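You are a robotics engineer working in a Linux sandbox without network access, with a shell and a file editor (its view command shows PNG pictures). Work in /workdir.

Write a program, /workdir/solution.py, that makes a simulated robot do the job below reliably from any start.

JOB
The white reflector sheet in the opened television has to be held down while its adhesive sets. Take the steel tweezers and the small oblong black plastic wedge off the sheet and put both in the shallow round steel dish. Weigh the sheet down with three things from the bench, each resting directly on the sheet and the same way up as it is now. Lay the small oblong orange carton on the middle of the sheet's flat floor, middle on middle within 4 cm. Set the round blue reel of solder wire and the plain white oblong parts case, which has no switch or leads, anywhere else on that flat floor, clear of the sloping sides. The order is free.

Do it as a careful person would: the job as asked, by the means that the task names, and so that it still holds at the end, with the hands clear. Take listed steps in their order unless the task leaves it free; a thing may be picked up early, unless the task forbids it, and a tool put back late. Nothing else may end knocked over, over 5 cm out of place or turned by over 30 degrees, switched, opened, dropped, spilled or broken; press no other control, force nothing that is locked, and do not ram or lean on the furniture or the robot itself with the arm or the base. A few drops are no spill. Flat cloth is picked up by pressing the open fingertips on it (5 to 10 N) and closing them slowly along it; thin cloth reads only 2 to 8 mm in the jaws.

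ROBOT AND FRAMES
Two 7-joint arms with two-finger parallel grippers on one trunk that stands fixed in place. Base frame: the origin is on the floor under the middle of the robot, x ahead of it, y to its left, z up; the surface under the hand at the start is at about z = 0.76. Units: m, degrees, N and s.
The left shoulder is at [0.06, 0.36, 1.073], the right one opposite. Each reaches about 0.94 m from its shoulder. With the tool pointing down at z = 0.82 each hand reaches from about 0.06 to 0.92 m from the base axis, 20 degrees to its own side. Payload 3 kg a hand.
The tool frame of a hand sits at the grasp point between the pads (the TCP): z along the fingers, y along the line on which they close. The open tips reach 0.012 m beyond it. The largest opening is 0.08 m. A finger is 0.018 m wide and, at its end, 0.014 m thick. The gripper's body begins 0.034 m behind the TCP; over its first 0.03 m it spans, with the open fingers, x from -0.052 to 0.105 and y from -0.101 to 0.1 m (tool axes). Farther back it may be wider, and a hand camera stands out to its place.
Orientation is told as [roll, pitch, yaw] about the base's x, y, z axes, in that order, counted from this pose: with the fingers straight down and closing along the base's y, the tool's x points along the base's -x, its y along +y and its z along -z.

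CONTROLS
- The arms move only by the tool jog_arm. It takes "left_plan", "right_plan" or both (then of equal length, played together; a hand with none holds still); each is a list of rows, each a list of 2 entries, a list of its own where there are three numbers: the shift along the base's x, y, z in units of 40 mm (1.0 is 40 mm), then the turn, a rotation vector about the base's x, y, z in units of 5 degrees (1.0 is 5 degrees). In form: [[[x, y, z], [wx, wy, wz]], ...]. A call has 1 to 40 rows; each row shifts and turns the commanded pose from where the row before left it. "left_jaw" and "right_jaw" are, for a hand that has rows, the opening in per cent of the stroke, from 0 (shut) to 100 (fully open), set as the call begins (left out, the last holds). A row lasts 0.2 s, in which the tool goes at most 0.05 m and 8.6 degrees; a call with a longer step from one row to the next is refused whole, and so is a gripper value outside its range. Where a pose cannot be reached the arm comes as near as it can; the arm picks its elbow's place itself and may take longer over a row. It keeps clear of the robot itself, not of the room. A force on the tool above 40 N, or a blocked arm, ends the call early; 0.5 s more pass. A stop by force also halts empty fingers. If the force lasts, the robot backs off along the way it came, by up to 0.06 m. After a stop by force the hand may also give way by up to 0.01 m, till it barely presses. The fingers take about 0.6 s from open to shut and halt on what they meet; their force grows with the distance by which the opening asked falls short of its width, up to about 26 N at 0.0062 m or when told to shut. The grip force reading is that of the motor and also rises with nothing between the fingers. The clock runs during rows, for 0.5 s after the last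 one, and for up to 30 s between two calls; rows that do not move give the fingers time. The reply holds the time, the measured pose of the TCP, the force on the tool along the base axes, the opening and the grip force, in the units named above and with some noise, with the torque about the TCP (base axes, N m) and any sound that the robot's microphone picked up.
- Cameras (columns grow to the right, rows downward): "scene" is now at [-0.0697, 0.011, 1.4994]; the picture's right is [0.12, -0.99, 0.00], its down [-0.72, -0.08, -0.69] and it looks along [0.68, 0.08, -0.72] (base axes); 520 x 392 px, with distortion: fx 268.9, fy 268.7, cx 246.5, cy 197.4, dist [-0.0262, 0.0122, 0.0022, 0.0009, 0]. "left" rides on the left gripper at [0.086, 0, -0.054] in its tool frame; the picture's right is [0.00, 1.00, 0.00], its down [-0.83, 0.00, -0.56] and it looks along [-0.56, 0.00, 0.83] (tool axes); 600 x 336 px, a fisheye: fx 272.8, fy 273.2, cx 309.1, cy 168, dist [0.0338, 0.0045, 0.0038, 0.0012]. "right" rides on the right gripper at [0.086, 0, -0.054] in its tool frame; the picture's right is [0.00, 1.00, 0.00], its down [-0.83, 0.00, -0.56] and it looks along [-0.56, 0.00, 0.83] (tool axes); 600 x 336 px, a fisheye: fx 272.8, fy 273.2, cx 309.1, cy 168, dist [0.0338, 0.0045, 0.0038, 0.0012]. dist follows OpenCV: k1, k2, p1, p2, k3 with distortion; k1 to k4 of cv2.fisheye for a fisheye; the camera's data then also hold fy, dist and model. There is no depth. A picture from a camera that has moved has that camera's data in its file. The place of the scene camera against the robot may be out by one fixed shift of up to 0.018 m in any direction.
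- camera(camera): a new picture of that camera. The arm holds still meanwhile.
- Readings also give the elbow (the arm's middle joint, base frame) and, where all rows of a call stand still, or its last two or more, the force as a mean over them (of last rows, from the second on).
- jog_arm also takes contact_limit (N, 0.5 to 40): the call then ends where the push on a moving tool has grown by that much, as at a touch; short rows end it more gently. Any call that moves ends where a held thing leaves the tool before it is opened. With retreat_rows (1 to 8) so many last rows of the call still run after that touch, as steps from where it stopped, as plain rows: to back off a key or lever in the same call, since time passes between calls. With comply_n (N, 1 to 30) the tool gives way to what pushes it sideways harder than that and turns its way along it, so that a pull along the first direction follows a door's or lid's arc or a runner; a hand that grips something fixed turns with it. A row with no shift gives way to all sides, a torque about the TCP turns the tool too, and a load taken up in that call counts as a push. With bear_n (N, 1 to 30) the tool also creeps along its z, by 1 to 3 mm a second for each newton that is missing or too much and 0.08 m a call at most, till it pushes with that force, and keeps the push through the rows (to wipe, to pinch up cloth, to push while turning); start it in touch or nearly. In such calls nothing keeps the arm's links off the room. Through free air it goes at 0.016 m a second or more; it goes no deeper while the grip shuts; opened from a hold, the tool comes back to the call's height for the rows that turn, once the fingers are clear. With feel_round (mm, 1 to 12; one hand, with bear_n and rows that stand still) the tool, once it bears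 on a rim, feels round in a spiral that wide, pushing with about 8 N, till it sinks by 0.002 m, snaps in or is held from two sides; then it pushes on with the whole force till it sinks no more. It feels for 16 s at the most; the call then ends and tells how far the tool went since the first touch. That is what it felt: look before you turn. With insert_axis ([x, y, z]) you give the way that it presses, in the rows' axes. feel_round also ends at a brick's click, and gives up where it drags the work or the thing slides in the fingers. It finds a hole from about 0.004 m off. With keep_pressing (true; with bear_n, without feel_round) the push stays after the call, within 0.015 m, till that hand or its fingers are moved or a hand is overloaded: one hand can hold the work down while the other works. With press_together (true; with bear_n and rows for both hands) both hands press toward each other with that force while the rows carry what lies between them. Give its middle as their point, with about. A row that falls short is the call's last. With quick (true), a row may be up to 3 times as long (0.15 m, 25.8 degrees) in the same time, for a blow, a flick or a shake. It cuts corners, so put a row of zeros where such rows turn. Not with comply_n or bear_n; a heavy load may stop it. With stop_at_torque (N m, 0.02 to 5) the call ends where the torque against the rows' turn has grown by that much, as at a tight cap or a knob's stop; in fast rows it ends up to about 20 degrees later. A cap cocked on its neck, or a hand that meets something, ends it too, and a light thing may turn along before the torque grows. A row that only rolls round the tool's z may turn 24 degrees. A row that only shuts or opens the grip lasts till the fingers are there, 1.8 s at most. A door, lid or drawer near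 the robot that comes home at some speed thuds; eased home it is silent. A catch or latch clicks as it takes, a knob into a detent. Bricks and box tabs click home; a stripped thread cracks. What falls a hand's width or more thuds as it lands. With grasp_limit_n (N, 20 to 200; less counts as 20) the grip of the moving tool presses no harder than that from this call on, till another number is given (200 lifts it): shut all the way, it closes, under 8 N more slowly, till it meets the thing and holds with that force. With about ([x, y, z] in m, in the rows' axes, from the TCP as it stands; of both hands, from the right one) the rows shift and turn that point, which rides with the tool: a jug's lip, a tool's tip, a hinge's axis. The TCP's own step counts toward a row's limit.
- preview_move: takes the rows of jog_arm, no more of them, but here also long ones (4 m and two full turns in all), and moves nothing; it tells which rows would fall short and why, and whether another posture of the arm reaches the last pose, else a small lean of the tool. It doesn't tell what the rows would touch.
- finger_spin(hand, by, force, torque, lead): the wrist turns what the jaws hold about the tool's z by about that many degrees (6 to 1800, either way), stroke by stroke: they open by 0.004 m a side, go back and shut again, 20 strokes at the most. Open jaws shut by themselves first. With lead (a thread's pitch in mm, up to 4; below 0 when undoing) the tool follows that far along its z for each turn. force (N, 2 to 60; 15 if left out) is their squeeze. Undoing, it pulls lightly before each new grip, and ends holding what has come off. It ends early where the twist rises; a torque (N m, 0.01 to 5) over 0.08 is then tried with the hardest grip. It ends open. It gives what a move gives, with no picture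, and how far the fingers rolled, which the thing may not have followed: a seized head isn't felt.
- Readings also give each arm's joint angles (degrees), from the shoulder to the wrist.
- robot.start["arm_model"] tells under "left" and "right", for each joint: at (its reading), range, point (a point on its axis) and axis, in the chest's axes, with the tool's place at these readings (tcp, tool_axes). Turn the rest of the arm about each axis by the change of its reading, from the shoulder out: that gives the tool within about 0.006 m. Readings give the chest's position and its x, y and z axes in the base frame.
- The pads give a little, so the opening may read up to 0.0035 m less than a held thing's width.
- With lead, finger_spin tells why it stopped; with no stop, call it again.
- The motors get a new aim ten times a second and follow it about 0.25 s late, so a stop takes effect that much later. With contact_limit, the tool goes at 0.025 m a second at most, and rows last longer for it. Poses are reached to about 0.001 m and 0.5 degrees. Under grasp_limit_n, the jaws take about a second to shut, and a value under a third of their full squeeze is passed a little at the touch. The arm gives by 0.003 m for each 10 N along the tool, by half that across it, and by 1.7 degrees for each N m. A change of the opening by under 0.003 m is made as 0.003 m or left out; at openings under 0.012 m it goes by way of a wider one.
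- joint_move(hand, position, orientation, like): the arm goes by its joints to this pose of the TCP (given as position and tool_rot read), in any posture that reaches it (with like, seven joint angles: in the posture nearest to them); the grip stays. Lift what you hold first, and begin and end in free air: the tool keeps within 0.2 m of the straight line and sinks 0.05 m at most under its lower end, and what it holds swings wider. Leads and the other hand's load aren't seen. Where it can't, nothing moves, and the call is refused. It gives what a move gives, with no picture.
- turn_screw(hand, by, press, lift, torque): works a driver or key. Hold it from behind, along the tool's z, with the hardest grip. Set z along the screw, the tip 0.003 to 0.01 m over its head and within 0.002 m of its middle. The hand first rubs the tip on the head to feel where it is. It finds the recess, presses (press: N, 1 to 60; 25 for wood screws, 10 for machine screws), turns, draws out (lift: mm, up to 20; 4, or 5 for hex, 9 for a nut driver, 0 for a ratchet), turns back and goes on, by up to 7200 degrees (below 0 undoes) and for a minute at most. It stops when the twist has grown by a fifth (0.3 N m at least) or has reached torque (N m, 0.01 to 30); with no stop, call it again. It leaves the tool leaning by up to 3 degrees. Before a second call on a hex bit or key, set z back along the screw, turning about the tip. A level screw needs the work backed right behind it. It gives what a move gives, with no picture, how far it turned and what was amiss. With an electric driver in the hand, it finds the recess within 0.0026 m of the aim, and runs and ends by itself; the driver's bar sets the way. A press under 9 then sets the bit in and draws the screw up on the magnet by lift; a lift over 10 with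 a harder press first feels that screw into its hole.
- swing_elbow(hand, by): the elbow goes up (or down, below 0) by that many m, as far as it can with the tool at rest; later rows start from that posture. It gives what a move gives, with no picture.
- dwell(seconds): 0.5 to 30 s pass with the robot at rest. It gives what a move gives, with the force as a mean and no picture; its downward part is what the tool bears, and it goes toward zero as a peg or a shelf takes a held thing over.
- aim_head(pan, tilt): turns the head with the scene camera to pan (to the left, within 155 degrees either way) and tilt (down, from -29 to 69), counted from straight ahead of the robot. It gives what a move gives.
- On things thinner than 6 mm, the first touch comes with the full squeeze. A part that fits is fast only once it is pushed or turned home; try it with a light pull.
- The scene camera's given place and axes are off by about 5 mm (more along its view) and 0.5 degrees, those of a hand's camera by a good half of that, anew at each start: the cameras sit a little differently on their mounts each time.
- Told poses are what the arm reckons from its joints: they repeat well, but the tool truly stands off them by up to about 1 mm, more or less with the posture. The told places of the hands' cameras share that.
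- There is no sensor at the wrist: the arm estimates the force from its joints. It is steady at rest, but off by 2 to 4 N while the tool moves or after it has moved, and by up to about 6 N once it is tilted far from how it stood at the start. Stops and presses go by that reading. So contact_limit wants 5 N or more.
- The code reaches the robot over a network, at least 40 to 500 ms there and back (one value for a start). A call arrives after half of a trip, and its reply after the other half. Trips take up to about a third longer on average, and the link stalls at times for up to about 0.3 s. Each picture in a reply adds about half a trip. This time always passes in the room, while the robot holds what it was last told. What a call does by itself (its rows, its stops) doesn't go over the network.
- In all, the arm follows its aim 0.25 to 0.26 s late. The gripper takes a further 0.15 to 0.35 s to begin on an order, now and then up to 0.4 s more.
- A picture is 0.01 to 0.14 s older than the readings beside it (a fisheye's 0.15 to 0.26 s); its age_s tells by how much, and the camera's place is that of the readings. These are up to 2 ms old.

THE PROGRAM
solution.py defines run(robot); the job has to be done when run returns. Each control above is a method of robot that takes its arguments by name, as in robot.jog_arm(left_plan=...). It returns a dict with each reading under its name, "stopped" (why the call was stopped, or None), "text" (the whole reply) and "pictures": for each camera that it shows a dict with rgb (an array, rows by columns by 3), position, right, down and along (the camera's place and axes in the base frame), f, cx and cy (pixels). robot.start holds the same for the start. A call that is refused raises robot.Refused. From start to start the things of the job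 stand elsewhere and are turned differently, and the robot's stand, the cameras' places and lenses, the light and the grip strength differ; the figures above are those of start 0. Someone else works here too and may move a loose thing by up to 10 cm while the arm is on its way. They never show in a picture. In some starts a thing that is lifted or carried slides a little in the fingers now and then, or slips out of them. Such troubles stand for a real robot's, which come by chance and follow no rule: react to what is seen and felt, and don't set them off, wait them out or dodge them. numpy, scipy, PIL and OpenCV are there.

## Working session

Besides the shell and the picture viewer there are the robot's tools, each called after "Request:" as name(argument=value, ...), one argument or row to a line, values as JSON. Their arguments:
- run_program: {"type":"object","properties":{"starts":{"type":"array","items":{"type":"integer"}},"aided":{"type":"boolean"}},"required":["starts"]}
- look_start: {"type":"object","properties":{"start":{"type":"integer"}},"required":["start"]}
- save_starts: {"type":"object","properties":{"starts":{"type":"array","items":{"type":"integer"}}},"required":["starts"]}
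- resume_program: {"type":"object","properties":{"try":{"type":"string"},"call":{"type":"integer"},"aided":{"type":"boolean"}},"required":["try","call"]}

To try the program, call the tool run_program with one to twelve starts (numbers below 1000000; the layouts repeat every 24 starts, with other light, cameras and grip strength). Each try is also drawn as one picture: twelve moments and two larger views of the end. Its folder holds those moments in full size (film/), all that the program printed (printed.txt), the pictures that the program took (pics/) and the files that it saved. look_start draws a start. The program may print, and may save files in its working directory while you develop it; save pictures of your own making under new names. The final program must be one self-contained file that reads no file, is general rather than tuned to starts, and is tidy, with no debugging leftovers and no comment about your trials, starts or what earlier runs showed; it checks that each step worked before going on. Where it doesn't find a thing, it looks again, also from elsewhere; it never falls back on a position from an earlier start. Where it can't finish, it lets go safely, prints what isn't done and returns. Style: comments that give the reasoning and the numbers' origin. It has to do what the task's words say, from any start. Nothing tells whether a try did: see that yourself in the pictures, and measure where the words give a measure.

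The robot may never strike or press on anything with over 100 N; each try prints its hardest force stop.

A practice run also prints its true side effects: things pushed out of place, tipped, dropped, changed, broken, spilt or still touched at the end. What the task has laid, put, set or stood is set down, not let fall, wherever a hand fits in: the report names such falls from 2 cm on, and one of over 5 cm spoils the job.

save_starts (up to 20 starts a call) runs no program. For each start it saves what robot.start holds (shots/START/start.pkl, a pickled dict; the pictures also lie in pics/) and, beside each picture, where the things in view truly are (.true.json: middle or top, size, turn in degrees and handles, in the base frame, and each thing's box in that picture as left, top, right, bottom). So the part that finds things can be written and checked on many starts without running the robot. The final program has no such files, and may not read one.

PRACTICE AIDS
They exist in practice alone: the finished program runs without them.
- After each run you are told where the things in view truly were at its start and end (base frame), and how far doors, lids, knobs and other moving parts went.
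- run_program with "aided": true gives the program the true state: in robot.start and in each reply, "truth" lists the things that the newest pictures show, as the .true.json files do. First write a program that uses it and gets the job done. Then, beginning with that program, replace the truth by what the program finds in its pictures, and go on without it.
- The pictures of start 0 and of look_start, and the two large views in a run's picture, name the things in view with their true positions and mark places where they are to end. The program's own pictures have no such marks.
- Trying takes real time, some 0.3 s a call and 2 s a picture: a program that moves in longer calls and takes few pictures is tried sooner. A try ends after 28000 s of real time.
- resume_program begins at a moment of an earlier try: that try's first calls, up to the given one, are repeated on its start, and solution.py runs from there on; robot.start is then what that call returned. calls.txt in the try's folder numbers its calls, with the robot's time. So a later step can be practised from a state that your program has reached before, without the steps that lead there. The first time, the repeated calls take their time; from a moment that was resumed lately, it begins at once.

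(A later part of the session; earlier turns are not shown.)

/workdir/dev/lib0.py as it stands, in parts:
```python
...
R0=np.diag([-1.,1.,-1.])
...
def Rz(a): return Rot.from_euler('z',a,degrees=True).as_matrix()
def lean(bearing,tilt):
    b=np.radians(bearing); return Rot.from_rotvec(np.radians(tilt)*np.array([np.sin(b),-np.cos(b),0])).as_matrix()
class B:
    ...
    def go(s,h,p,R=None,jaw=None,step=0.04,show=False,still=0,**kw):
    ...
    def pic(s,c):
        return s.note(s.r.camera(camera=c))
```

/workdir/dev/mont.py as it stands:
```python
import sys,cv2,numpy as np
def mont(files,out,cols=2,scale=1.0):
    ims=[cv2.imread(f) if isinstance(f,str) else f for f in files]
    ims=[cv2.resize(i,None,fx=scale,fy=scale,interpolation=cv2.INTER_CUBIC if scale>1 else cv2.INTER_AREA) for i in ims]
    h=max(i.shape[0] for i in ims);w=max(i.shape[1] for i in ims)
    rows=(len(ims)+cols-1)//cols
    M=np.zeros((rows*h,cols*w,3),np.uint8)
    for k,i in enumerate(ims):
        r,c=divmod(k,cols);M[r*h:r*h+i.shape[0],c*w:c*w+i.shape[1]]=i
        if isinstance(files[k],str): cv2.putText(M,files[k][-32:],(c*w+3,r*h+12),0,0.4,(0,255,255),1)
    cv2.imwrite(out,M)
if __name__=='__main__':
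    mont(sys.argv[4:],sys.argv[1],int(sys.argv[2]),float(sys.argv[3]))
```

Request:
run_program(
  starts=[11],
  aided=true,
)

```text
start 11: the program ran to its end; ended at 32 s after 30 calls; force stops 0; side effects: none; picture: runs/004_start11/film.png
truly, at the start (base frame, m): steel tweezers middle [0.439, 0.242, 0.773], turned -4.0 degrees; steel screw dish middle [0.471, -0.104, 0.774], turned -71.0 degrees; black plastic wedge middle [0.448, 0.13, 0.777], turned -90.0 degrees; orange carton middle [0.918, 0.084, 0.775], turned -105.0 degrees; backlight pan of the television top [0.445, 0.35, 0.773], turned -90.0 degrees; white parts case middle [0.297, -0.106, 0.777], turned -37.0 degrees; reel of solder wire middle [0.479, -0.278, 0.773], turned -160.0 degrees; red probe of the LED tester middle [0.6, -0.123, 0.766], turned -98.0 degrees; black probe of the LED tester middle [0.63, -0.123, 0.766], turned -98.0 degrees; white reflector sheet middle [0.451, 0.349, 0.782], its own corners [[0.251, 0.698, 0.809], [0.251, 0.002, 0.809], [0.652, 0.002, 0.808], [0.652, 0.698, 0.808]], 100% lying open; opened television middle [0.45, 0.348, 0.788], turned -90.0 degrees; sprung leg of the steel tweezers middle [0.438, 0.242, 0.776], turned to 3.4 degrees (shut 0.0, open 4.0); red lead of the LED tester middle [0.631, 0.344, 0.764]; black lead of the LED tester middle [0.641, 0.329, 0.764]; heart pattern blanket middle [0.635, 0.243, 0.761], its own corners [[0.26, 0.733, 0.761], [0.26, -0.215, 0.761], [1.01, -0.215, 0.761], [1.01, 0.582, 0.761]], 100% lying open; black stand foot of the television middle [0.714, 0.479, 0.768], turned -164.0 degrees
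truly, at the end (base frame, m): steel tweezers middle [0.439, 0.242, 0.773], turned -4.0 degrees; steel screw dish middle [0.471, -0.104, 0.774], turned -71.0 degrees; black plastic wedge middle [0.448, 0.13, 0.777], turned -90.0 degrees; orange carton middle [0.913, 0.086, 0.775], turned -101.0 degrees; backlight pan of the television top [0.445, 0.35, 0.773], turned -90.0 degrees; white parts case middle [0.297, -0.106, 0.777], turned -37.0 degrees; reel of solder wire middle [0.479, -0.278, 0.773], turned -160.0 degrees; heart pattern blanket middle [0.635, 0.243, 0.761], its own corners [[0.26, 0.733, 0.761], [0.26, -0.215, 0.761], [1.01, -0.215, 0.761], [1.01, 0.582, 0.761]], 100% lying open; red probe of the LED tester middle [0.6, -0.123, 0.766], turned -98.0 degrees; black probe of the LED tester middle [0.63, -0.123, 0.766], turned -98.0 degrees; black lead of the LED tester middle [0.641, 0.329, 0.764]; red lead of the LED tester middle [0.631, 0.344, 0.764]; black stand foot of the television middle [0.714, 0.479, 0.768], turned -164.0 degrees; sprung leg of the steel tweezers middle [0.438, 0.242, 0.776], turned to 3.4 degrees (shut 0.0, open 4.0); white reflector sheet middle [0.451, 0.349, 0.782], its own corners [[0.251, 0.698, 0.809], [0.251, 0.002, 0.809], [0.652, 0.002, 0.808], [0.652, 0.698, 0.808]], 100% lying open; opened television middle [0.45, 0.348, 0.788], turned -90.0 degrees
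truly, parts that move: sprung leg of the steel tweezers turns from 0 (shut) to 4 (open) degrees: 3.4 at the start, 3.4 to 3.4 on the way, 3.4 at the end
1.3
left_joint angles: [9.5, 79.4, 16.5, 44.1, -27.2, 22.3, -168.4]
left_elbow: [0.3768, 0.283, 1.0531]
right_position: [0.5725, -0.1696, 1.0326]
right_tool_rot: [0.0, 0.0, 0.0]
right_ft_force: [-0.3, -1.0, -0.5]
right_ft_torque: [0.13, -0.07, -0.1]
right_width: 0.0799
right_grip_force: 0.1
right_joint angles: [15.8, 2.1, 4.7, 121.8, -0.2, 56.0, 20.6]
right_elbow: [0.1489, -0.3279, 1.3858]
left joints allow a turn about the tool's z of: [40.0, -320.0]
chest position: [-0.0001, 0.0, 1.0731]
chest axes: [[1.0, 0.0, 0.0001], [0.0, 1.0, 0.0], [-0.0001, 0.0, 1.0]]
head pan, tilt: [11.8, 55.3]
stopped in row 9 (left hand): the force on the tool changed by as much as was asked; the commanded pose now lies on the row's line, as far along as the tool got
t=24.4 left to [0.9038 0.0892 0.8032] err [-0.8 -0.4 -0.6] 0.1 F [0.7, 0.8, 2.4] w 0.0 g 31.3 q [9.5, 79.2, 16.3, 44.6, -27.3, 22.0, -168.2] None
{'name': 'orange carton', 'centre': [0.919, 0.083, 0.775], 'size': [0.11, 0.04, 0.026], 'yaw': -103.0, 'tilt': 1, 'foot_top_z': [0.761, 0.788]}
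t=25.8 left to [0.8752 0.0984 0.8032] err [-0.8  0.  -1.7] 0.1 F [1.2, 0.5, -2.1] w 0.0 g 31.0 q [8.0, 69.2, 12.8, 63.3, -30.5, 13.2, -161.5] None
{'name': 'orange carton', 'centre': [0.913, 0.086, 0.775], 'size': [0.11, 0.04, 0.026], 'yaw': -101.0, 'tilt': 0, 'foot_top_z': [0.762, 0.788]}
t=27.2 left to [0.8467 0.1076 0.8032] err [-1.2 -0.1 -1.8] 0.1 F [0.5, -0.2, -1.5] w 0.0 g 31.3 q [8.3, 62.6, 9.4, 75.4, -32.6, 7.0, -156.7] None
{'name': 'orange carton', 'centre': [0.913, 0.086, 0.775], 'size': [0.11, 0.04, 0.026], 'yaw': -101.0, 'tilt': 0, 'foot_top_z': [0.762, 0.788]}
t=28.6 left to [0.8181 0.1168 0.8032] err [-0.8  0.  -1.5] 0.1 F [0.1, -0.4, -1.1] w 0.0 g 31.3 q [9.7, 57.5, 5.8, 84.9, -34.4, 1.7, -152.5] None
{'name': 'orange carton', 'centre': [0.913, 0.086, 0.775], 'size': [0.11, 0.04, 0.026], 'yaw': -101.0, 'tilt': 0, 'foot_top_z': [0.762, 0.788]}
t=30.0 left to [0.7896 0.1259 0.8032] err [-0.9  0.7 -2.1] 0.1 F [0.1, 0.0, -2.1] w 0.0 g 31.6 q [12.2, 53.0, 1.3, 93.3, -35.9, -3.3, -148.7] None
{'name': 'orange carton', 'centre': [0.913, 0.086, 0.775], 'size': [0.11, 0.04, 0.026], 'yaw': -101.0, 'tilt': 0, 'foot_top_z': [0.762, 0.788]}
t=31.4 left to [0.7896 0.1259 0.9032] err [-1.2  0.7 -2.3] 0.1 F [-0.3, -0.6, -1.6] w 0.0 g 31.1 q [4.7, 41.1, 11.1, 98.8, -36.1, 5.4, -152.2] None
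{'name': 'orange carton', 'centre': [0.913, 0.086, 0.775], 'size': [0.11, 0.04, 0.026], 'yaw': -101.0, 'tilt': 0, 'foot_top_z': [0.762, 0.788]}
```

```bash
cd /workdir; grep -v "^right_\|^chest\|^head" runs/004*/printed.txt | head -32 | cut -c1-250
```

```text
t=3.4 left to [0.7264 0.1456 0.95  ] err [-1.4 -0.3  0.1] 0.4 F [-0.2, 0.4, -0.2] w 0.0 g 31.5 q [6.7, 34.2, 13.8, 88.6, -9.0, 58.6, -85.2] None
t=5.8 left to [0.8025 0.1211 0.86  ] err [-1.3 -0.3 -0.7] 0.2 F [-0.7, -0.2, -1.2] w 0.0 g 30.8 q [11.1, 59.0, 11.7, 58.7, -11.1, 63.5, -85.6] None
t=7.0 left to [0.8216 0.115  0.86  ] err [-0.5 -0.4 -0.2] 0.2 F [1.0, -0.6, -0.3] w 0.0 g 31.3 q [13.0, 67.5, 11.3, 42.8, -11.0, 70.6, -86.8] None
t=8.0 left to [0.8406 0.1089 0.86  ] err [-12.3   4.   -0.6] 0.2 F [0.5, -0.4, -1.5] w 0.0 g 31.1 q [15.1, 76.9, 10.5, 25.3, -10.3, 78.1, -88.2] None
t=11.0 left to [0.774  0.1303 0.9   ] err [ 0.1 -0.3  0.7] 0.1 F [0.2, -0.2, -0.2] w 0.0 g 31.4 q [4.0, 49.2, 20.3, 72.2, -17.3, 61.6, -170.9] None
t=12.8 left to [0.8596 0.1028 0.83  ] err [0.1 0.1 0.1] 0.2 F [-0.8, 1.8, -0.5] w 0.0 g 30.9 q [8.3, 61.6, 11.0, 72.6, -28.7, 11.5, -160.9] None
every row is in reach
t=14.8 left to [0.8882 0.0936 0.81  ] err [0.3 0.3 0.5] 0.3 F [-0.9, -0.3, -1.5] w 0.0 g 31.7 q [8.9, 71.8, 13.4, 56.8, -27.2, 17.3, -165.1] None
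every row is in reach
t=16.3 left to [0.8977 0.0905 0.81  ] err [ 0.2 -0.1  1. ] 0.3 F [-0.7, 0.1, -1.1] w 0.0 g 31.3 q [9.5, 75.1, 14.5, 50.6, -26.4, 20.2, -167.0] None
every row is in reach
t=17.6 left to [0.9072 0.0875 0.81  ] err [-0.3 -0.1  0.2] 0.3 F [-0.6, 0.5, -1.2] w 0.0 g 31.1 q [10.4, 79.7, 15.6, 42.0, -25.2, 24.0, -169.5] None
left hand would fall short: row 2 (row 2: the arm is stretched; short by 0.003 m and 0.0 degrees; no clear posture reaches the last pose from here)
t=18.8 left to [0.9168 0.0844 0.81  ] err [-3.1  1.4 -0.2] 0.1 F [0.1, 0.6, -1.6] w 0.0 g 31.0 q [13.0, 88.2, 16.7, 26.0, -21.6, 31.0, -174.7] None
t=20.6 left to [0.9053 0.0881 0.81  ] err [-2.6  1.1  0.7] 0.1 F [0.1, 2.0, -1.8] w 0.0 g 31.1 q [9.2, 77.5, 16.4, 46.3, -27.3, 22.3, -168.0] None
t=23.0 left to [0.9053 0.0881 0.79  ] err [-1.5  1.1 13.2] 0.4 F [0.8, 0.9, 1.7] w 0.0 g 31.3 q [9.5, 79.4, 16.5, 44.1, -27.2, 22.3, -168.4] stopped in row 9 (left hand): the force on the tool changed by as much as was asked; the commanded pose now l
time: 23.0
left_position: [0.9038, 0.0892, 0.8032]
left_tool_rot: [0.0, 36.4, 162.2]
left_ft_force: [0.8, 0.9, 1.7]
left_ft_torque: [-0.14, 0.03, -0.17]
left_width: 0.0
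left_grip_force: 31.3
left_joint angles: [9.5, 79.4, 16.5, 44.1, -27.2, 22.3, -168.4]
left_elbow: [0.3768, 0.283, 1.0531]
left joints allow a turn about the tool's z of: [40.0, -320.0]
stopped in row 9 (left hand): the force on the tool changed by as much as was asked; the commanded pose now lies on the row's line, as far along as the tool got
t=24.4 left to [0.9038 0.0892 0.8032] err [-0.8 -0.4 -0.6] 0.1 F [0.7, 0.8, 2.4] w 0.0 g 31.3 q [9.5, 79.2, 16.3, 44.6, -27.3, 22.0, -168.2] None
{'name': 'orange carton', 'centre': [0.919, 0.083, 0.775], 'size': [0.11, 0.04, 0.026], 'yaw': -103.0, 'tilt': 1, 'foot_top_z': [0.761, 0.788]}
t=25.8 left to [0.8752 0.0984 0.8032] err [-0.8  0.  -1.7] 0.1 F [1.2, 0.5, -2.1] w 0.0 g 31.0 q [8.0, 69.2, 12.8, 63.3, -30.5, 13.2, -161.5] None
{'name': 'orange carton', 'centre': [0.913, 0.086, 0.775], 'size': [0.11, 0.04, 0.026], 'yaw': -101.0, 'tilt': 0, 'foot_top_z': [0.762, 0.788]}
t=27.2 left to [0.8467 0.1076 0.8032] err [-1.2 -0.1 -1.8] 0.1 F [0.5, -0.2, -1.5] w 0.0 g 31.3 q [8.3, 62.6, 9.4, 75.4, -32.6, 7.0, -156.7] None
```

```bash
cd /workdir; cat dev/lib0.py - > solution.py <<'E'
def run(robot):
    b=B(robot); T=b.truth
    c=lambda n:np.array(T[n]['centre'])
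    S=np.array([0.06,0.36,0]); d=c('orange carton')-S; be=np.degrees(np.arctan2(d[1],d[0])); u=Rz(be)@[1,0,0]; rc=np.hypot(*d[:2])
    P=lambda r,z:S+u*r+[0,0,z]
    if rc>0.89:
        b.go('left',P(0.7,0.95),Rz(be-90)@R0,jaw=40)
        R=lean(be,29)@Rz(be-90)@R0; r=rc-0.020; z=0.797
    else:
        b.go('left',P(0.7,0.95),Rz(be-90)@R0,jaw=0)
        b.go('left',P(0.75,0.9),Rz(be-179)@R0)
        R=lean(be,25)@Rz(be-180)@R0; r=rc+0.01; z=0.81
    b.go('left',P(0.82,0.84),R)
    b.go('left',P(r,z+0.02),R,step=0.01)
    b.go('left',P(r,z),R,step=0.01,still=3)
    b.go('left',P(r,z-0.015),R,step=0.001,contact_limit=8)
    b.go('left',b.cmd['left'][0]-[0,0,0.001],still=3)
    b.pic('left');print(T['orange carton'])
    for k in range(5):
        b.go('left',b.cmd['left'][0]-u*0.02,step=0.005)
        b.pic('left');print(T['orange carton'])
    b.go('left',b.cmd['left'][0]+[0,0,0.1])
    print('.'*2500)
E
```

```text
(no output)
```

Request:
run_program(
  starts=[11,23],
  aided=true,
)

```text
start 11: the program ran to its end; ended at 25 s after 18 calls; force stops 0; side effects: none; picture: runs/005_start11/film.png
truly, at the start (base frame, m): steel tweezers middle [0.439, 0.242, 0.773], turned -4.0 degrees; steel screw dish middle [0.471, -0.104, 0.774], turned -71.0 degrees; black plastic wedge middle [0.448, 0.13, 0.777], turned -90.0 degrees; orange carton middle [0.918, 0.084, 0.775], turned -105.0 degrees; backlight pan of the television top [0.445, 0.35, 0.773], turned -90.0 degrees; white parts case middle [0.297, -0.106, 0.777], turned -37.0 degrees; reel of solder wire middle [0.479, -0.278, 0.773], turned -160.0 degrees; red probe of the LED tester middle [0.6, -0.123, 0.766], turned -98.0 degrees; black probe of the LED tester middle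 [0.63, -0.123, 0.766], turned -98.0 degrees; white reflector sheet middle [0.451, 0.349, 0.782], its own corners [[0.251, 0.698, 0.809], [0.251, 0.002, 0.809], [0.652, 0.002, 0.808], [0.652, 0.698, 0.808]], 100% lying open; opened television middle [0.45, 0.348, 0.788], turned -90.0 degrees; sprung leg of the steel tweezers middle [0.438, 0.242, 0.776], turned to 3.4 degrees (shut 0.0, open 4.0); red lead of the LED tester middle [0.631, 0.344, 0.764]; black lead of the LED tester middle [0.641, 0.329, 0.764]; heart pattern blanket middle [0.635, 0.243, 0.761], its own corners [[0.26, 0.733, 0.761], [0.26, -0.215, 0.761], [1.01, -0.215, 0.761], [1.01, 0.582, 0.761]], 100% lying open; black stand foot of the television middle [0.714, 0.479, 0.768], turned -164.0 degrees
truly, at the end (base frame, m): steel tweezers middle [0.439, 0.242, 0.773], turned -4.0 degrees; steel screw dish middle [0.471, -0.104, 0.774], turned -71.0 degrees; black plastic wedge middle [0.448, 0.13, 0.777], turned -90.0 degrees; orange carton middle [0.823, 0.113, 0.775], turned -105.0 degrees; backlight pan of the television top [0.445, 0.35, 0.773], turned -90.0 degrees; white parts case middle [0.297, -0.106, 0.777], turned -37.0 degrees; reel of solder wire middle [0.479, -0.278, 0.773], turned -160.0 degrees; heart pattern blanket middle [0.635, 0.243, 0.761], its own corners [[0.26, 0.733, 0.761], [0.26, -0.215, 0.761], [1.01, -0.215, 0.761], [1.01, 0.582, 0.761]], 100% lying open; red probe of the LED tester middle [0.6, -0.123, 0.766], turned -98.0 degrees; black probe of the LED tester middle [0.63, -0.123, 0.766], turned -98.0 degrees; black lead of the LED tester middle [0.641, 0.329, 0.764]; red lead of the LED tester middle [0.631, 0.344, 0.764]; black stand foot of the television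 middle [0.714, 0.479, 0.768], turned -164.0 degrees; sprung leg of the steel tweezers middle [0.438, 0.242, 0.776], turned to 3.4 degrees (shut 0.0, open 4.0); white reflector sheet middle [0.451, 0.349, 0.782], its own corners [[0.251, 0.698, 0.809], [0.251, 0.002, 0.809], [0.652, 0.002, 0.808], [0.652, 0.698, 0.808]], 100% lying open; opened television middle [0.45, 0.348, 0.788], turned -90.0 degrees
truly, parts that move: sprung leg of the steel tweezers turns from 0 (shut) to 4 (open) degrees: 3.4 at the start, 3.4 to 3.4 on the way, 3.4 at the end
..............................................................................................................................................................................................................................................................................................................................................................................................................................................................................................................................................................................................................................................................................................................................................................................................................................................................................................................................................................................................................................................................................................................................................................................................................................................................................................................................................................................................................................................................................................................................................................................................................................................................................................................................................................................................................................................................................................................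.....................................................................................................................................................................................................................................................................................................................................................................................................................................................................................................................................................................................................................................................................................

start 23: the program ran to its end; ended at 24 s after 19 calls; force stops 0; side effects: none; picture: runs/005_start23/film.png
truly, at the start (base frame, m): steel tweezers middle [0.439, 0.242, 0.773], turned -4.0 degrees; steel screw dish middle [0.509, -0.154, 0.774], turned 79.0 degrees; black plastic wedge middle [0.448, 0.13, 0.777], turned -91.0 degrees; orange carton middle [0.912, 0.395, 0.775], turned 81.0 degrees; backlight pan of the television top [0.445, 0.35, 0.773], turned -90.0 degrees; white parts case middle [0.363, -0.198, 0.777], turned 154.0 degrees; reel of solder wire middle [0.568, -0.284, 0.773], turned -27.0 degrees; white reflector sheet middle [0.451, 0.349, 0.782], its own corners [[0.251, 0.698, 0.809], [0.251, 0.002, 0.809], [0.652, 0.002, 0.808], [0.652, 0.698, 0.808]], 100% lying open; opened television middle [0.45, 0.348, 0.788], turned -90.0 degrees; red lead of the LED tester middle [0.631, 0.344, 0.764]; black lead of the LED tester middle [0.641, 0.329, 0.764]; red probe of the LED tester middle [0.6, -0.123, 0.766], turned -98.0 degrees; black probe of the LED tester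 middle [0.63, -0.123, 0.766], turned -98.0 degrees; heart pattern blanket middle [0.635, 0.243, 0.761], its own corners [[0.26, 0.733, 0.761], [0.26, -0.215, 0.761], [1.01, -0.215, 0.761], [1.01, 0.582, 0.761]], 100% lying open; sprung leg of the steel tweezers middle [0.438, 0.242, 0.776], turned to 3.4 degrees (shut 0.0, open 4.0); black stand foot of the television middle [0.714, 0.479, 0.768], turned -164.0 degrees
truly, at the end (base frame, m): steel tweezers middle [0.439, 0.242, 0.773], turned -4.0 degrees; steel screw dish middle [0.509, -0.154, 0.774], turned 79.0 degrees; black plastic wedge middle [0.448, 0.13, 0.777], turned -91.0 degrees; orange carton middle [0.817, 0.39, 0.775], turned 80.0 degrees; backlight pan of the television top [0.445, 0.35, 0.773], turned -90.0 degrees; white parts case middle [0.363, -0.198, 0.777], turned 154.0 degrees; reel of solder wire middle [0.568, -0.284, 0.773], turned -27.0 degrees; black stand foot of the television middle [0.714, 0.479, 0.768], turned -164.0 degrees; black lead of the LED tester middle [0.641, 0.329, 0.764]; red lead of the LED tester middle [0.631, 0.344, 0.764]; heart pattern blanket middle [0.635, 0.243, 0.761], its own corners [[0.26, 0.733, 0.761], [0.26, -0.215, 0.761], [1.01, -0.215, 0.761], [1.01, 0.582, 0.761]], 100% lying open; red rocker switch of the LED tester middle [0.754, 0.647, 0.779], turned to -12.0 degrees (shut -12.0, open 12.0); red probe of the LED tester middle [0.6, -0.123, 0.766], turned -98.0 degrees; black probe of the LED tester middle [0.63, -0.123, 0.766], turned -98.0 degrees; LED strip tester middle [0.732, 0.683, 0.78], turned -92.0 degrees; plug of the soldering iron middle [0.97, 0.713, 0.77], turned 110.0 degrees
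truly, parts that move: sprung leg of the steel tweezers turns from 0 (shut) to 4 (open) degrees: 3.4 at the start, 3.4 to 3.4 on the way, 3.4 at the end; red rocker switch of the LED tester turns from -12 (shut) to 12 (open) degrees: -12 at the start, -12 to -12 on the way, -12 at the end
.............................................................................................................................................................................................................................................................................................................................................................................................................................................................................................................................................................................................................................................................................................................................................................................................................................................................................................................................................................................................................................................................................................................................................................................................................................................................................................................................................................................................................................................................................................................................................................................................................................................................................................................................................................................................................................................................................................................................................................................................................................................................................................................................................................................................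......................................................................................................................................................................................................................................................................................................................................................................................................
```

```bash
cd /workdir; for d in runs/005* runs/006*; do tail -17 $d/printed.txt | cut -c1-150; done
```

```text
t=7.2 left to [0.899  0.0901 0.817 ] err [-1.7 -0.9 -0.7] 0.4 F [-0.7, -0.5, -1.6] w 0.0319 g 0.0 q [13.2, 77.1, 10.3, 41.7, -13.8, 33.3, -85.4] None
t=9.0 left to [0.899  0.0901 0.797 ] err [-1.4  0.2 -0.5] 0.2 F [0.1, -0.2, -0.7] w 0.0319 g 0.2 q [13.7, 81.2, 10.3, 37.0, -13.6, 33.7, -85.9] None
t=12.6 left to [0.899  0.0901 0.782 ] err [-0.6 -0.9  9. ] 0.5 F [0.5, 0.4, 0.6] w 0.0319 g 0.4 q [13.9, 82.9, 10.3, 34.9, -13.6, 33.3, -86.1] stopped
t=14.0 left to [0.8984 0.0892 0.79  ] err [-0.3  0.6  0.7] 0.4 F [0.5, 0.1, 2.3] w 0.0321 g 1.0 q [14.0, 83.3, 10.2, 33.9, -13.5, 34.3, -86.2] None
{'name': 'orange carton', 'centre': [0.919, 0.083, 0.775], 'size': [0.11, 0.04, 0.026], 'yaw': -105.0, 'tilt': 0, 'foot_top_z': [0.762, 0.788]}
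t=15.8 left to [0.8794 0.0953 0.79  ] err [-0.8  0.4  0.6] 0.4 F [0.9, -1.0, 3.7] w 0.0321 g 1.7 q [12.3, 72.4, 9.2, 54.7, -15.3, 24.6, -83.0] None
{'name': 'orange carton', 'centre': [0.9, 0.089, 0.775], 'size': [0.11, 0.04, 0.026], 'yaw': -105.0, 'tilt': 0, 'foot_top_z': [0.762, 0.788]}
t=17.6 left to [0.8603 0.1014 0.79  ] err [0.2 0.2 0.9] 0.4 F [1.5, 0.1, 3.2] w 0.0321 g 1.3 q [11.7, 66.9, 8.4, 65.1, -16.2, 19.7, -81.2] None
{'name': 'orange carton', 'centre': [0.882, 0.095, 0.775], 'size': [0.11, 0.04, 0.026], 'yaw': -105.0, 'tilt': 0, 'foot_top_z': [0.762, 0.788]}
t=19.4 left to [0.8413 0.1076 0.79  ] err [-0.5 -0.2  0.9] 0.5 F [1.9, -0.3, 0.5] w 0.0321 g 1.4 q [11.5, 62.4, 7.6, 73.7, -17.0, 15.6, -79.6] None
{'name': 'orange carton', 'centre': [0.862, 0.1, 0.775], 'size': [0.11, 0.04, 0.026], 'yaw': -105.0, 'tilt': 0, 'foot_top_z': [0.762, 0.788]}
t=21.2 left to [0.8222 0.1137 0.79  ] err [-0.6  0.   0.8] 0.5 F [0.9, 0.0, 2.8] w 0.0321 g 1.3 q [11.4, 58.7, 6.7, 81.0, -17.7, 11.9, -78.2] None
{'name': 'orange carton', 'centre': [0.843, 0.107, 0.775], 'size': [0.11, 0.04, 0.026], 'yaw': -105.0, 'tilt': 0, 'foot_top_z': [0.762, 0.788]}
t=23.0 left to [0.8032 0.1198 0.79  ] err [-0.8  0.3  0.6] 0.4 F [2.5, 0.0, 3.1] w 0.0321 g 1.8 q [11.6, 55.4, 5.7, 87.5, -18.4, 8.5, -76.9] None
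{'name': 'orange carton', 'centre': [0.823, 0.113, 0.775], 'size': [0.11, 0.04, 0.026], 'yaw': -105.0, 'tilt': 0, 'foot_top_z': [0.762, 0.788]}
t=24.5 left to [0.8032 0.1198 0.89  ] err [-0.4 -0.1 -0.6] 0.6 F [-0.7, -0.1, -1.1] w 0.0319 g 0.1 q [8.8, 44.0, 9.7, 91.9, -17.6, 16.2, -78.3] None
......................................................................................................................................................
t=8.8 left to [0.922  0.3954 0.83  ] err [ 0.8  0.6 -0.8] 0.2 F [-3.7, -1.0, -0.2] w 0.0 g 20.9 q [-10.8, 70.7, 15.8, 51.0, -21.3, 35.4, -171.4] None
t=10.6 left to [0.922  0.3954 0.81  ] err [ 0.4  0.5 -0.7] 0.1 F [-1.5, -1.4, 0.4] w 0.0 g 21.1 q [-10.4, 73.3, 15.5, 49.1, -21.5, 34.5, -171.4] None
t=14.4 left to [0.922  0.3954 0.795 ] err [0.9 0.4 7.5] 0.1 F [-0.6, -2.5, 1.4] w 0.0 g 21.2 q [-10.2, 74.7, 15.5, 47.4, -21.5, 34.8, -171.7] stopped 
t=15.8 left to [0.9229 0.3958 0.8015] err [ 0.3 -0.1  0.9] 0.1 F [-1.0, -2.7, 3.3] w 0.0 g 21.0 q [-10.2, 74.8, 15.5, 47.3, -21.5, 34.7, -171.7] None
{'name': 'orange carton', 'centre': [0.913, 0.394, 0.775], 'size': [0.11, 0.04, 0.026], 'yaw': 80.0, 'tilt': 0, 'foot_top_z': [0.762, 0.788]}
t=17.2 left to [0.9029 0.395  0.8015] err [-0.1  0.   0.7] 0.2 F [0.0, -1.9, 4.1] w 0.0 g 21.9 q [-11.9, 67.7, 14.6, 61.0, -23.0, 28.3, -168.7] None
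{'name': 'orange carton', 'centre': [0.894, 0.392, 0.775], 'size': [0.11, 0.04, 0.026], 'yaw': 80.0, 'tilt': 0, 'foot_top_z': [0.762, 0.788]}
t=18.6 left to [0.8829 0.3942 0.8015] err [-0.3  0.1  1. ] 0.2 F [0.7, -2.0, 4.7] w 0.0 g 21.5 q [-12.9, 62.9, 14.0, 70.1, -24.0, 24.1, -166.6] None
{'name': 'orange carton', 'centre': [0.874, 0.392, 0.775], 'size': [0.11, 0.04, 0.026], 'yaw': 80.0, 'tilt': 0, 'foot_top_z': [0.762, 0.788]}
t=20.0 left to [0.863  0.3933 0.8015] err [-0.1  0.5  1. ] 0.2 F [0.4, -2.0, 3.6] w 0.0 g 21.4 q [-13.5, 58.9, 13.3, 77.6, -25.1, 20.5, -164.8] None
{'name': 'orange carton', 'centre': [0.856, 0.392, 0.775], 'size': [0.11, 0.04, 0.026], 'yaw': 80.0, 'tilt': 0, 'foot_top_z': [0.762, 0.788]}
t=21.4 left to [0.843  0.3925 0.8015] err [ 0.5 -0.2  0.8] 0.2 F [0.9, -2.1, 3.7] w 0.0 g 21.6 q [-13.9, 55.5, 12.5, 84.2, -26.1, 17.3, -163.1] None
{'name': 'orange carton', 'centre': [0.837, 0.39, 0.775], 'size': [0.11, 0.04, 0.026], 'yaw': 80.0, 'tilt': 0, 'foot_top_z': [0.762, 0.788]}
t=22.9 left to [0.823  0.3917 0.8015] err [-0.4  0.6  0.9] 0.2 F [-0.4, -3.0, 3.8] w 0.0 g 20.8 q [-14.1, 52.2, 11.6, 90.5, -27.2, 14.1, -161.4] None
{'name': 'orange carton', 'centre': [0.817, 0.39, 0.775], 'size': [0.11, 0.04, 0.026], 'yaw': 80.0, 'tilt': 0, 'foot_top_z': [0.762, 0.788]}
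t=24.2 left to [0.823  0.3917 0.9015] err [-0.7  0.5 -1.1] 0.0 F [-1.0, -1.7, 0.3] w 0.0 g 20.7 q [-18.3, 41.5, 17.3, 94.1, -25.1, 22.3, -163.8] None
......................................................................................................................................................tail: cannot open 'runs/006*/printed.txt' for reading: No such file or directory
```

```bash
cd /workdir; cat dev/lib0.py - > solution.py <<'E'
_f=open('log.txt','w')
def print(*a): _f.write(' '.join(map(str,a))+'\n'); _f.flush()
def run(robot):
    b=B(robot); T=b.truth
    c=lambda n:np.array(T[n]['centre'])
    at=lambda p,z:np.array([p[0],p[1],z])
    h='left'
    def rel(d,**k): return b.go(h,b.cmd[h][0]+d,**k)
    def tr(n): b.pic(h); t=T[n]; print('   ',n,t['centre'],t['yaw'],t['tilt'],t['foot_top_z'])
    b.go('right',[0.45,-0.62,1.08])
    D=c('steel screw dish'); W=c('black plastic wedge'); Z=c('steel tweezers')
    b.go(h,at(W,0.85),Rz(-94)@R0,jaw=35)
    b.go(h,at(W,0.795),still=3)
    for z in (0.787,0.786,0.785,0.784,0.783,0.786): b.go(h,at(W,z),step=0.003,still=2)
    rel([0,0,0],jaw=0,still=3); tr('black plastic wedge')
    b.go(h,at(W,0.845),step=0.02); tr('black plastic wedge')
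    p=D+[-0.005,-0.013,0]
    b.go(h,at(p,0.845),R0); tr('black plastic wedge')
    b.go(h,at(p,0.785),step=0.02,still=2)
    b.go(h,at(p,0.770),step=0.001,contact_limit=5)
    rel([0,0,0.001])
    rel([0,0,0],jaw=22,still=3)
    b.go(h,at(p,0.845),step=0.02); tr('black plastic wedge')
    R=Rz(-4)@R0; g=Z-[0.004,0,0]
    b.go(h,at(g,0.845),R,jaw=35)
    b.go(h,at(g,0.795),still=2)
    b.go(h,at(g,0.78),step=0.001,contact_limit=5)
    rel([0,0,0.0012],still=2)
    rel([0,0,0],jaw=0,still=3); tr('steel tweezers')
    b.go(h,at(g,0.845),step=0.02); tr('steel tweezers')
    p=D+[0.0225,0.006,0]; R=lean(0,15)@R0
    b.go(h,at(p,0.85),R0);b.go(h,at(p,0.85),R); tr('steel tweezers')
    b.go(h,at(p,0.80),step=0.02,still=2);tr('steel tweezers')
    b.go(h,at(p,0.785),step=0.001,contact_limit=5);tr('steel tweezers')
    rel([0,0,0.001])
    rel([0,0,0],jaw=25,still=3);tr('steel tweezers')
    b.go(h,at(p,0.85),step=0.02); b.go(h,at(D,0.85),Rz(-60)@R0);tr('steel tweezers');tr('steel screw dish')
    for n,yaw,q in(('white parts case',-44,[0.395,0.17]),('reel of solder wire',-60,[0.395,0.06])):
        if n[0]=='r':
            b.go(h,[0.45,0.6,1.05],R0); h='right'; yaw=0
        C=c(n)
        b.go(h,at(C,0.86),Rz(yaw)@R0,jaw=100)
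        b.go(h,at(C,0.779),step=0.02,still=3)
        rel([0,0,0],jaw=0,still=3); tr(n)
        b.go(h,at(C,0.85),step=0.02,still=3); tr(n)
        b.go(h,at(q,0.85),Rz(-90 if h=='left' else 90)@R0,still=3); tr(n)
        b.go(h,at(q,0.80),step=0.02,still=3)
        b.go(h,at(q,0.78),step=0.002,contact_limit=6);tr(n)
        rel([0,0,0],jaw=100,still=3)
        b.go(h,at(q,0.86),step=0.02); tr(n)
E
```

```text
(no output)
```

Request:
run_program(
  starts=[0],
  aided=true,
)

```text
start 0: the program ran to its end; ended at 101 s after 72 calls; force stops 0; side effects: none; picture: runs/006_start0/film.png
truly, at the start (base frame, m): steel tweezers middle [0.389, 0.192, 0.773], turned -4.0 degrees; steel screw dish middle [0.456, -0.195, 0.774], turned 179.0 degrees; black plastic wedge middle [0.398, 0.081, 0.777], turned -94.0 degrees; orange carton middle [0.908, 0.144, 0.775], turned -81.0 degrees; backlight pan of the television top [0.395, 0.3, 0.773], turned -90.0 degrees; white parts case middle [0.325, -0.223, 0.777], turned 136.0 degrees; reel of solder wire middle [0.468, -0.344, 0.773], turned -35.0 degrees; black lead of the LED tester middle [0.591, 0.279, 0.764]; red lead of the LED tester middle [0.581, 0.294, 0.764]; heart pattern blanket middle [0.585, 0.193, 0.761], its own corners [[0.21, 0.683, 0.761], [0.21, -0.265, 0.761], [0.96, -0.265, 0.761], [0.96, 0.532, 0.761]], 100% lying open; black stand foot of the television middle [0.664, 0.429, 0.768], turned -164.0 degrees; black probe of the LED tester middle [0.58, -0.173, 0.766], turned -98.0 degrees; red probe of the LED tester middle [0.55, -0.173, 0.766], turned -98.0 degrees; white reflector sheet middle [0.401, 0.299, 0.782], its own corners [[0.201, 0.648, 0.809], [0.201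, -0.048, 0.809], [0.602, -0.048, 0.808], [0.602, 0.648, 0.808]], 100% lying open; opened television middle [0.4, 0.298, 0.788], turned -90.0 degrees; sprung leg of the steel tweezers middle [0.388, 0.192, 0.776], turned to 3.4 degrees (shut 0.0, open 4.0)
truly, at the end (base frame, m): steel tweezers middle [0.479, -0.196, 0.781], turned 8.0 degrees; steel screw dish middle [0.456, -0.196, 0.774], turned 179.0 degrees; black plastic wedge middle [0.451, -0.21, 0.77], turned 2.0 degrees; orange carton middle [0.908, 0.144, 0.775], turned -81.0 degrees; backlight pan of the television top [0.395, 0.3, 0.773], turned -90.0 degrees; white parts case middle [0.396, 0.171, 0.786], turned 90.0 degrees; reel of solder wire middle [0.518, -0.325, 0.773], turned -34.0 degrees; heart pattern blanket middle [0.585, 0.193, 0.761], its own corners [[0.21, 0.683, 0.761], [0.21, -0.265, 0.761], [0.96, -0.265, 0.761], [0.96, 0.532, 0.761]], 100% lying open; white reflector sheet middle [0.402, 0.298, 0.782], its own corners [[0.201, 0.647, 0.809], [0.202, -0.049, 0.808], [0.603, -0.048, 0.809], [0.602, 0.647, 0.808]], 100% lying open; opened television middle [0.4, 0.298, 0.788], turned -90.0 degrees; sprung leg of the steel tweezers middle [0.478, -0.196, 0.784], turned to 3.4 degrees (shut 0.0, open 4.0); red probe of the LED tester middle [0.55, -0.173, 0.766], turned -98.0 degrees; black probe of the LED tester middle [0.58, -0.173, 0.766], turned -98.0 degrees; black lead of the LED tester middle [0.591, 0.279, 0.764]; red lead of the multimeter middle [0.389, 0.689, 0.758]; red lead of the LED tester middle [0.581, 0.294, 0.764]
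truly, parts that move: sprung leg of the steel tweezers turns from 0 (shut) to 4 (open) degrees: 3.4 at the start, 3.3 to 3.6 on the way, 3.4 at the end; red rocker switch of the LED tester turns from -12 (shut) to 12 (open) degrees: -12 at the start, -12 to -12 on the way, -12 at the end; top drawer of the chest slides from 0 (shut) to 380 (open) mm: 0 at the start, 0 to 0 on the way, 0 at the end; range dial of the multimeter turns from -180 (shut) to 180 (open) degrees: -0 at the start, -0 to -0 on the way, -0 at the end
```

```bash
cd /workdir; sed 's/ q \[[^]]*\]//' runs/006*/log.txt | cut -c1-135; ls runs/006*/pics/*png | xargs -n1 basename | tr '\n' ' '
```

```text
t=2.7 right to [ 0.45 -0.62  1.08] err [ 0.2  0.4 -0.7] 0.1 F [0.9, 0.2, -0.6] w 0.08 g 0.1 None
t=6.0 left to [0.398 0.081 0.85 ] err [-0.5  0.4 -0.3] 0.1 F [0.9, 2.0, -1.0] w 0.0281 g 0.0 None
t=7.5 left to [0.398 0.081 0.795] err [-0.2  0.1 -0.6] 0.2 F [-0.3, 1.7, -0.5] w 0.0281 g 0.1 None
t=9.1 left to [0.398 0.081 0.787] err [-0.7  0.2 -0.3] 0.2 F [-0.1, 0.9, -0.2] w 0.0281 g 0.1 None
t=10.3 left to [0.398 0.081 0.786] err [-0.5  0.3 -0.4] 0.2 F [-0.4, 1.3, -0.5] w 0.0281 g 0.0 None
t=11.5 left to [0.398 0.081 0.785] err [-0.5  0.1 -0.2] 0.2 F [-0.5, 1.2, -0.5] w 0.0281 g 0.0 None
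t=12.7 left to [0.398 0.081 0.784] err [-0.3  0.2  0. ] 0.2 F [-1.0, 1.1, 0.7] w 0.0281 g 0.1 None
t=13.9 left to [0.398 0.081 0.783] err [-0.2  0.2  0.9] 0.1 F [-1.1, 1.4, 2.1] w 0.0281 g 0.1 None
t=15.3 left to [0.398 0.081 0.786] err [-0.5  0.4 -0.3] 0.2 F [-1.0, 1.1, -1.2] w 0.0281 g 0.0 None
t=17.1 left to [0.398 0.081 0.786] err [-0.5  0.4 -0.4] 0.2 F [-1.0, 1.0, -1.1] w 0.0089 g 25.8 None
    black plastic wedge [0.398, 0.081, 0.777] -95.0 0 [0.773, 0.781]
t=18.4 left to [0.398 0.081 0.845] err [-0.7  0.7  0.3] 0.2 F [-0.3, 0.0, -1.3] w 0.0087 g 26.2 None
    black plastic wedge [0.397, 0.082, 0.836] -95.0 0 [0.832, 0.84]
t=21.5 left to [ 0.451 -0.208  0.845] err [-1.   0.3 -0.1] 0.2 F [-0.6, 2.9, -1.0] w 0.0087 g 25.8 None
    black plastic wedge [0.451, -0.208, 0.836] 0.0 5 [0.83, 0.841]
t=23.2 left to [ 0.451 -0.208  0.785] err [-0.6  0.1 -0.9] 0.2 F [-0.5, 1.4, 0.5] w 0.0087 g 26.0 None
t=26.1 left to [ 0.451 -0.208  0.77 ] err [ 0.2 -0.6  8.7] 0.2 F [-0.1, 1.2, 1.4] w 0.0087 g 25.8 stopped in row 11 (left hand): the fo
t=26.8 left to [ 0.4512 -0.2086  0.7797] err [-1.   0.8 -0.2] 0.1 F [-0.2, 0.1, -0.8] w 0.0087 g 25.9 None
t=28.6 left to [ 0.4512 -0.2086  0.7797] err [-0.9  0.8 -0.1] 0.0 F [-0.1, 0.1, -0.7] w 0.0177 g 0.0 None
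t=30.1 left to [ 0.451 -0.208  0.845] err [-0.6  0.3 -1. ] 0.1 F [0.4, 0.7, -1.8] w 0.0177 g 0.0 None
    black plastic wedge [0.451, -0.209, 0.77] 0.0 0 [0.766, 0.774]
t=33.0 left to [0.385 0.192 0.845] err [-0.5  1.2 -0.1] 0.5 F [-2.0, -0.5, -1.0] w 0.0278 g 0.1 None
t=34.5 left to [0.385 0.192 0.795] err [-0.7  1.4 -0.8] 0.3 F [-1.0, 1.7, 1.0] w 0.0278 g 0.1 None
t=37.9 left to [0.385 0.192 0.78 ] err [-0.3  1.   4.3] 0.3 F [-1.6, 0.6, 0.7] w 0.0278 g 0.1 stopped in row 14 (left hand): the force 
t=39.0 left to [0.3847 0.193  0.7855] err [-0.1  0.   0. ] 0.0 F [-1.8, 0.9, 0.3] w 0.0278 g 0.0 None
t=40.8 left to [0.3847 0.193  0.7855] err [-0.1  0.   0. ] 0.1 F [-1.8, 0.8, 0.5] w 0.0087 g 25.7 None
    steel tweezers [0.389, 0.193, 0.773] -4.0 0 [0.772, 0.774]
t=42.1 left to [0.385 0.192 0.845] err [-0.1  0.3  0.3] 0.0 F [-0.8, 0.1, -1.1] w 0.0087 g 26.0 None
    steel tweezers [0.389, 0.192, 0.833] -4.0 1 [0.831, 0.834]
t=44.9 left to [ 0.4785 -0.189   0.85  ] err [ 0.9 -0.4  0.6] 0.1 F [-2.0, 1.3, -0.7] w 0.0087 g 25.9 None
t=45.8 left to [ 0.4785 -0.189   0.85  ] err [ 0.6 -0.7 -0.3] 0.3 F [-0.6, 0.4, -1.2] w 0.0087 g 26.1 None
    steel tweezers [0.486, -0.19, 0.839] 0.0 15 [0.822, 0.856]
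t=47.6 left to [ 0.4785 -0.189   0.8   ] err [ 0.5 -0.1 -0.4] 0.2 F [-0.6, 1.0, 0.8] w 0.0087 g 26.0 None
    steel tweezers [0.486, -0.189, 0.789] 0.0 15 [0.772, 0.805]
t=50.8 left to [ 0.4785 -0.189   0.785 ] err [ 0.6 -0.6  7.9] 0.3 F [-0.3, 0.9, 2.5] w 0.0087 g 25.6 stopped in row 13 (left hand): the
    steel tweezers [0.486, -0.19, 0.782] 0.0 14 [0.766, 0.799]
t=51.7 left to [ 0.4791 -0.1896  0.7939] err [-0.4  0.7 -0.7] 0.1 F [-0.3, 0.8, 1.8] w 0.0087 g 25.9 None
t=53.5 left to [ 0.4791 -0.1896  0.7939] err [-0.4  0.6 -0.7] 0.1 F [-0.5, 0.9, 1.3] w 0.0196 g 0.2 None
    steel tweezers [0.485, -0.19, 0.782] 1.0 14 [0.766, 0.798]
t=54.8 left to [ 0.4785 -0.189   0.85  ] err [0.1 0.5 0.3] 0.1 F [-0.4, -0.3, -1.6] w 0.0196 g 0.1 None
t=57.1 left to [ 0.456 -0.195  0.85 ] err [-0.1  0.7 -0.3] 0.7 F [0.7, 1.6, 0.4] w 0.0196 g 0.1 None
    steel tweezers [0.484, -0.191, 0.782] 1.0 14 [0.766, 0.798]
    steel screw dish [0.456, -0.195, 0.774] 179.0 0 [0.762, 0.786]
t=58.8 left to [ 0.325 -0.223  0.86 ] err [ 0.1  0.8 -0.2] 0.2 F [0.0, 1.8, 0.0] w 0.08 g 0.2 None
t=61.0 left to [ 0.325 -0.223  0.779] err [-0.7 -0.1 -0.4] 0.2 F [0.4, 0.5, 1.0] w 0.08 g 0.1 None
t=62.8 left to [ 0.325 -0.223  0.779] err [-0.7 -0.1 -0.3] 0.2 F [0.4, 0.4, 0.8] w 0.0484 g 26.2 None
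    white parts case [0.324, -0.223, 0.777] 136.0 0 [0.762, 0.791]
t=64.9 left to [ 0.325 -0.223  0.85 ] err [-0.5  0.1 -0.2] 0.2 F [-0.1, 0.9, -2.1] w 0.0484 g 26.4 None
    white parts case [0.324, -0.223, 0.847] 136.0 0 [0.833, 0.862]
t=68.2 left to [0.395 0.17  0.85 ] err [-0.8  0.4 -0.8] 0.4 F [-0.2, 0.2, -0.6] w 0.0484 g 26.1 None
    white parts case [0.394, 0.171, 0.847] 90.0 0 [0.832, 0.861]
t=70.1 left to [0.395 0.17  0.8  ] err [-0.6  0.6 -0.7] 0.4 F [0.0, 1.1, 0.9] w 0.0484 g 26.0 None
t=72.4 left to [0.395 0.17  0.78 ] err [ 0.4 -0.2  8.7] 0.4 F [-0.8, 2.0, 1.9] w 0.0484 g 25.8 stopped in row 8 (left hand): the force 
    white parts case [0.395, 0.17, 0.786] 90.0 0 [0.771, 0.801]
t=74.3 left to [0.3954 0.1698 0.7887] err [ 0.  -0.1  0. ] 0.0 F [-1.1, 1.6, 1.0] w 0.0795 g 0.1 None
t=75.7 left to [0.395 0.17  0.86 ] err [-1.3  0.9 -0.9] 0.1 F [-0.7, 0.6, -0.4] w 0.0795 g 0.1 None
    white parts case [0.395, 0.17, 0.786] 90.0 0 [0.772, 0.801]
t=78.8 left to [0.45 0.6  1.05] err [-0.8  0.2 -0.1] 0.4 F [-0.2, -0.4, 0.0] w 0.0795 g 0.1 None
t=82.0 right to [ 0.468 -0.344  0.86 ] err [-0.1 -0.3 -0.1] 0.1 F [0.7, 0.3, -0.5] w 0.08 g 0.1 None
t=84.9 right to [ 0.468 -0.344  0.779] err [-0.1  0.9 -0.4] 0.2 F [1.1, 0.7, 1.2] w 0.08 g 0.1 None
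t=86.9 right to [ 0.468 -0.344  0.779] err [ 0.   0.9 -0.4] 0.2 F [1.2, 0.7, 1.2] w 0.0 g 20.8 None
    reel of solder wire [0.518, -0.325, 0.773] -34.0 0 [0.76, 0.786]
t=89.0 right to [ 0.468 -0.344  0.85 ] err [-0.1  0.5  0.4] 0.1 F [1.2, 1.0, -1.3] w 0.0 g 19.9 None
    reel of solder wire [0.518, -0.325, 0.773] -34.0 0 [0.76, 0.786]
t=92.7 right to [0.395 0.06  0.85 ] err [ 0.1  1.6 -0.4] 0.3 F [2.0, 0.4, -1.3] w 0.0 g 20.2 None
    reel of solder wire [0.518, -0.325, 0.773] -34.0 0 [0.76, 0.786]
t=94.7 right to [0.395 0.06  0.8  ] err [-0.1  1.5 -0.4] 0.2 F [1.0, 0.4, 1.2] w 0.0 g 20.1 None
t=97.4 right to [0.395 0.06  0.78 ] err [-0.3  1.6  4.3] 0.2 F [0.3, -0.3, 0.9] w 0.0 g 20.6 stopped in row 11 (right hand): the force 
    reel of solder wire [0.518, -0.325, 0.773] -34.0 0 [0.76, 0.786]
t=99.7 right to [0.3947 0.0616 0.7843] err [-0.2  0.   0.2] 0.0 F [0.2, -0.1, 0.6] w 0.08 g 0.0 None
t=101.1 right to [0.395 0.06  0.86 ] err [ 0.2 -0.4 -0.5] 0.1 F [-0.3, 0.4, -0.6] w 0.08 g 0.1 None
    reel of solder wire [0.518, -0.325, 0.773] -34.0 0 [0.76, 0.786]
000_left.png 000_right.png 000_scene.png 014_left.png 016_left.png 018_left.png 026_left.png 034_left.png 036_left.png 040_left.png 042_left.png 044_left.png 048_left.png 052_left.png 053_left.png 058_left.png 060_left.png 063_left.png 066_left.png 070_left.png 076_right.png 079_right.png 082_right.png 085_right.png 089_right.png 
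```

```bash
cd /workdir; P=runs/006_start0/pics; python3 dev/mont.py dev/m1.png 3 1 $P/{014,018,026,034,036,040,044,052,060,063,070}_left.png $P/076_right.png; ls runs/006_start0/film; tail -22 runs/006_start0/calls.txt | cut -c1-150 | head -12
```

```text
00_0s.png
01_12s.png
02_17s.png
03_29s.png
04_41s.png
05_46s.png
06_57s.png
07_63s.png
08_74s.png
09_87s.png
10_93s.png
11_101s.png
51 68.3 s camera
52 70.1 s jog_arm
53 72.4 s jog_arm
54 72.5 s camera
55 74.3 s jog_arm
56 75.7 s jog_arm
57 75.8 s camera
58 78.8 s jog_arm
59 82.0 s jog_arm
60 84.9 s jog_arm
61 86.9 s jog_arm
62 87.0 s camera
```

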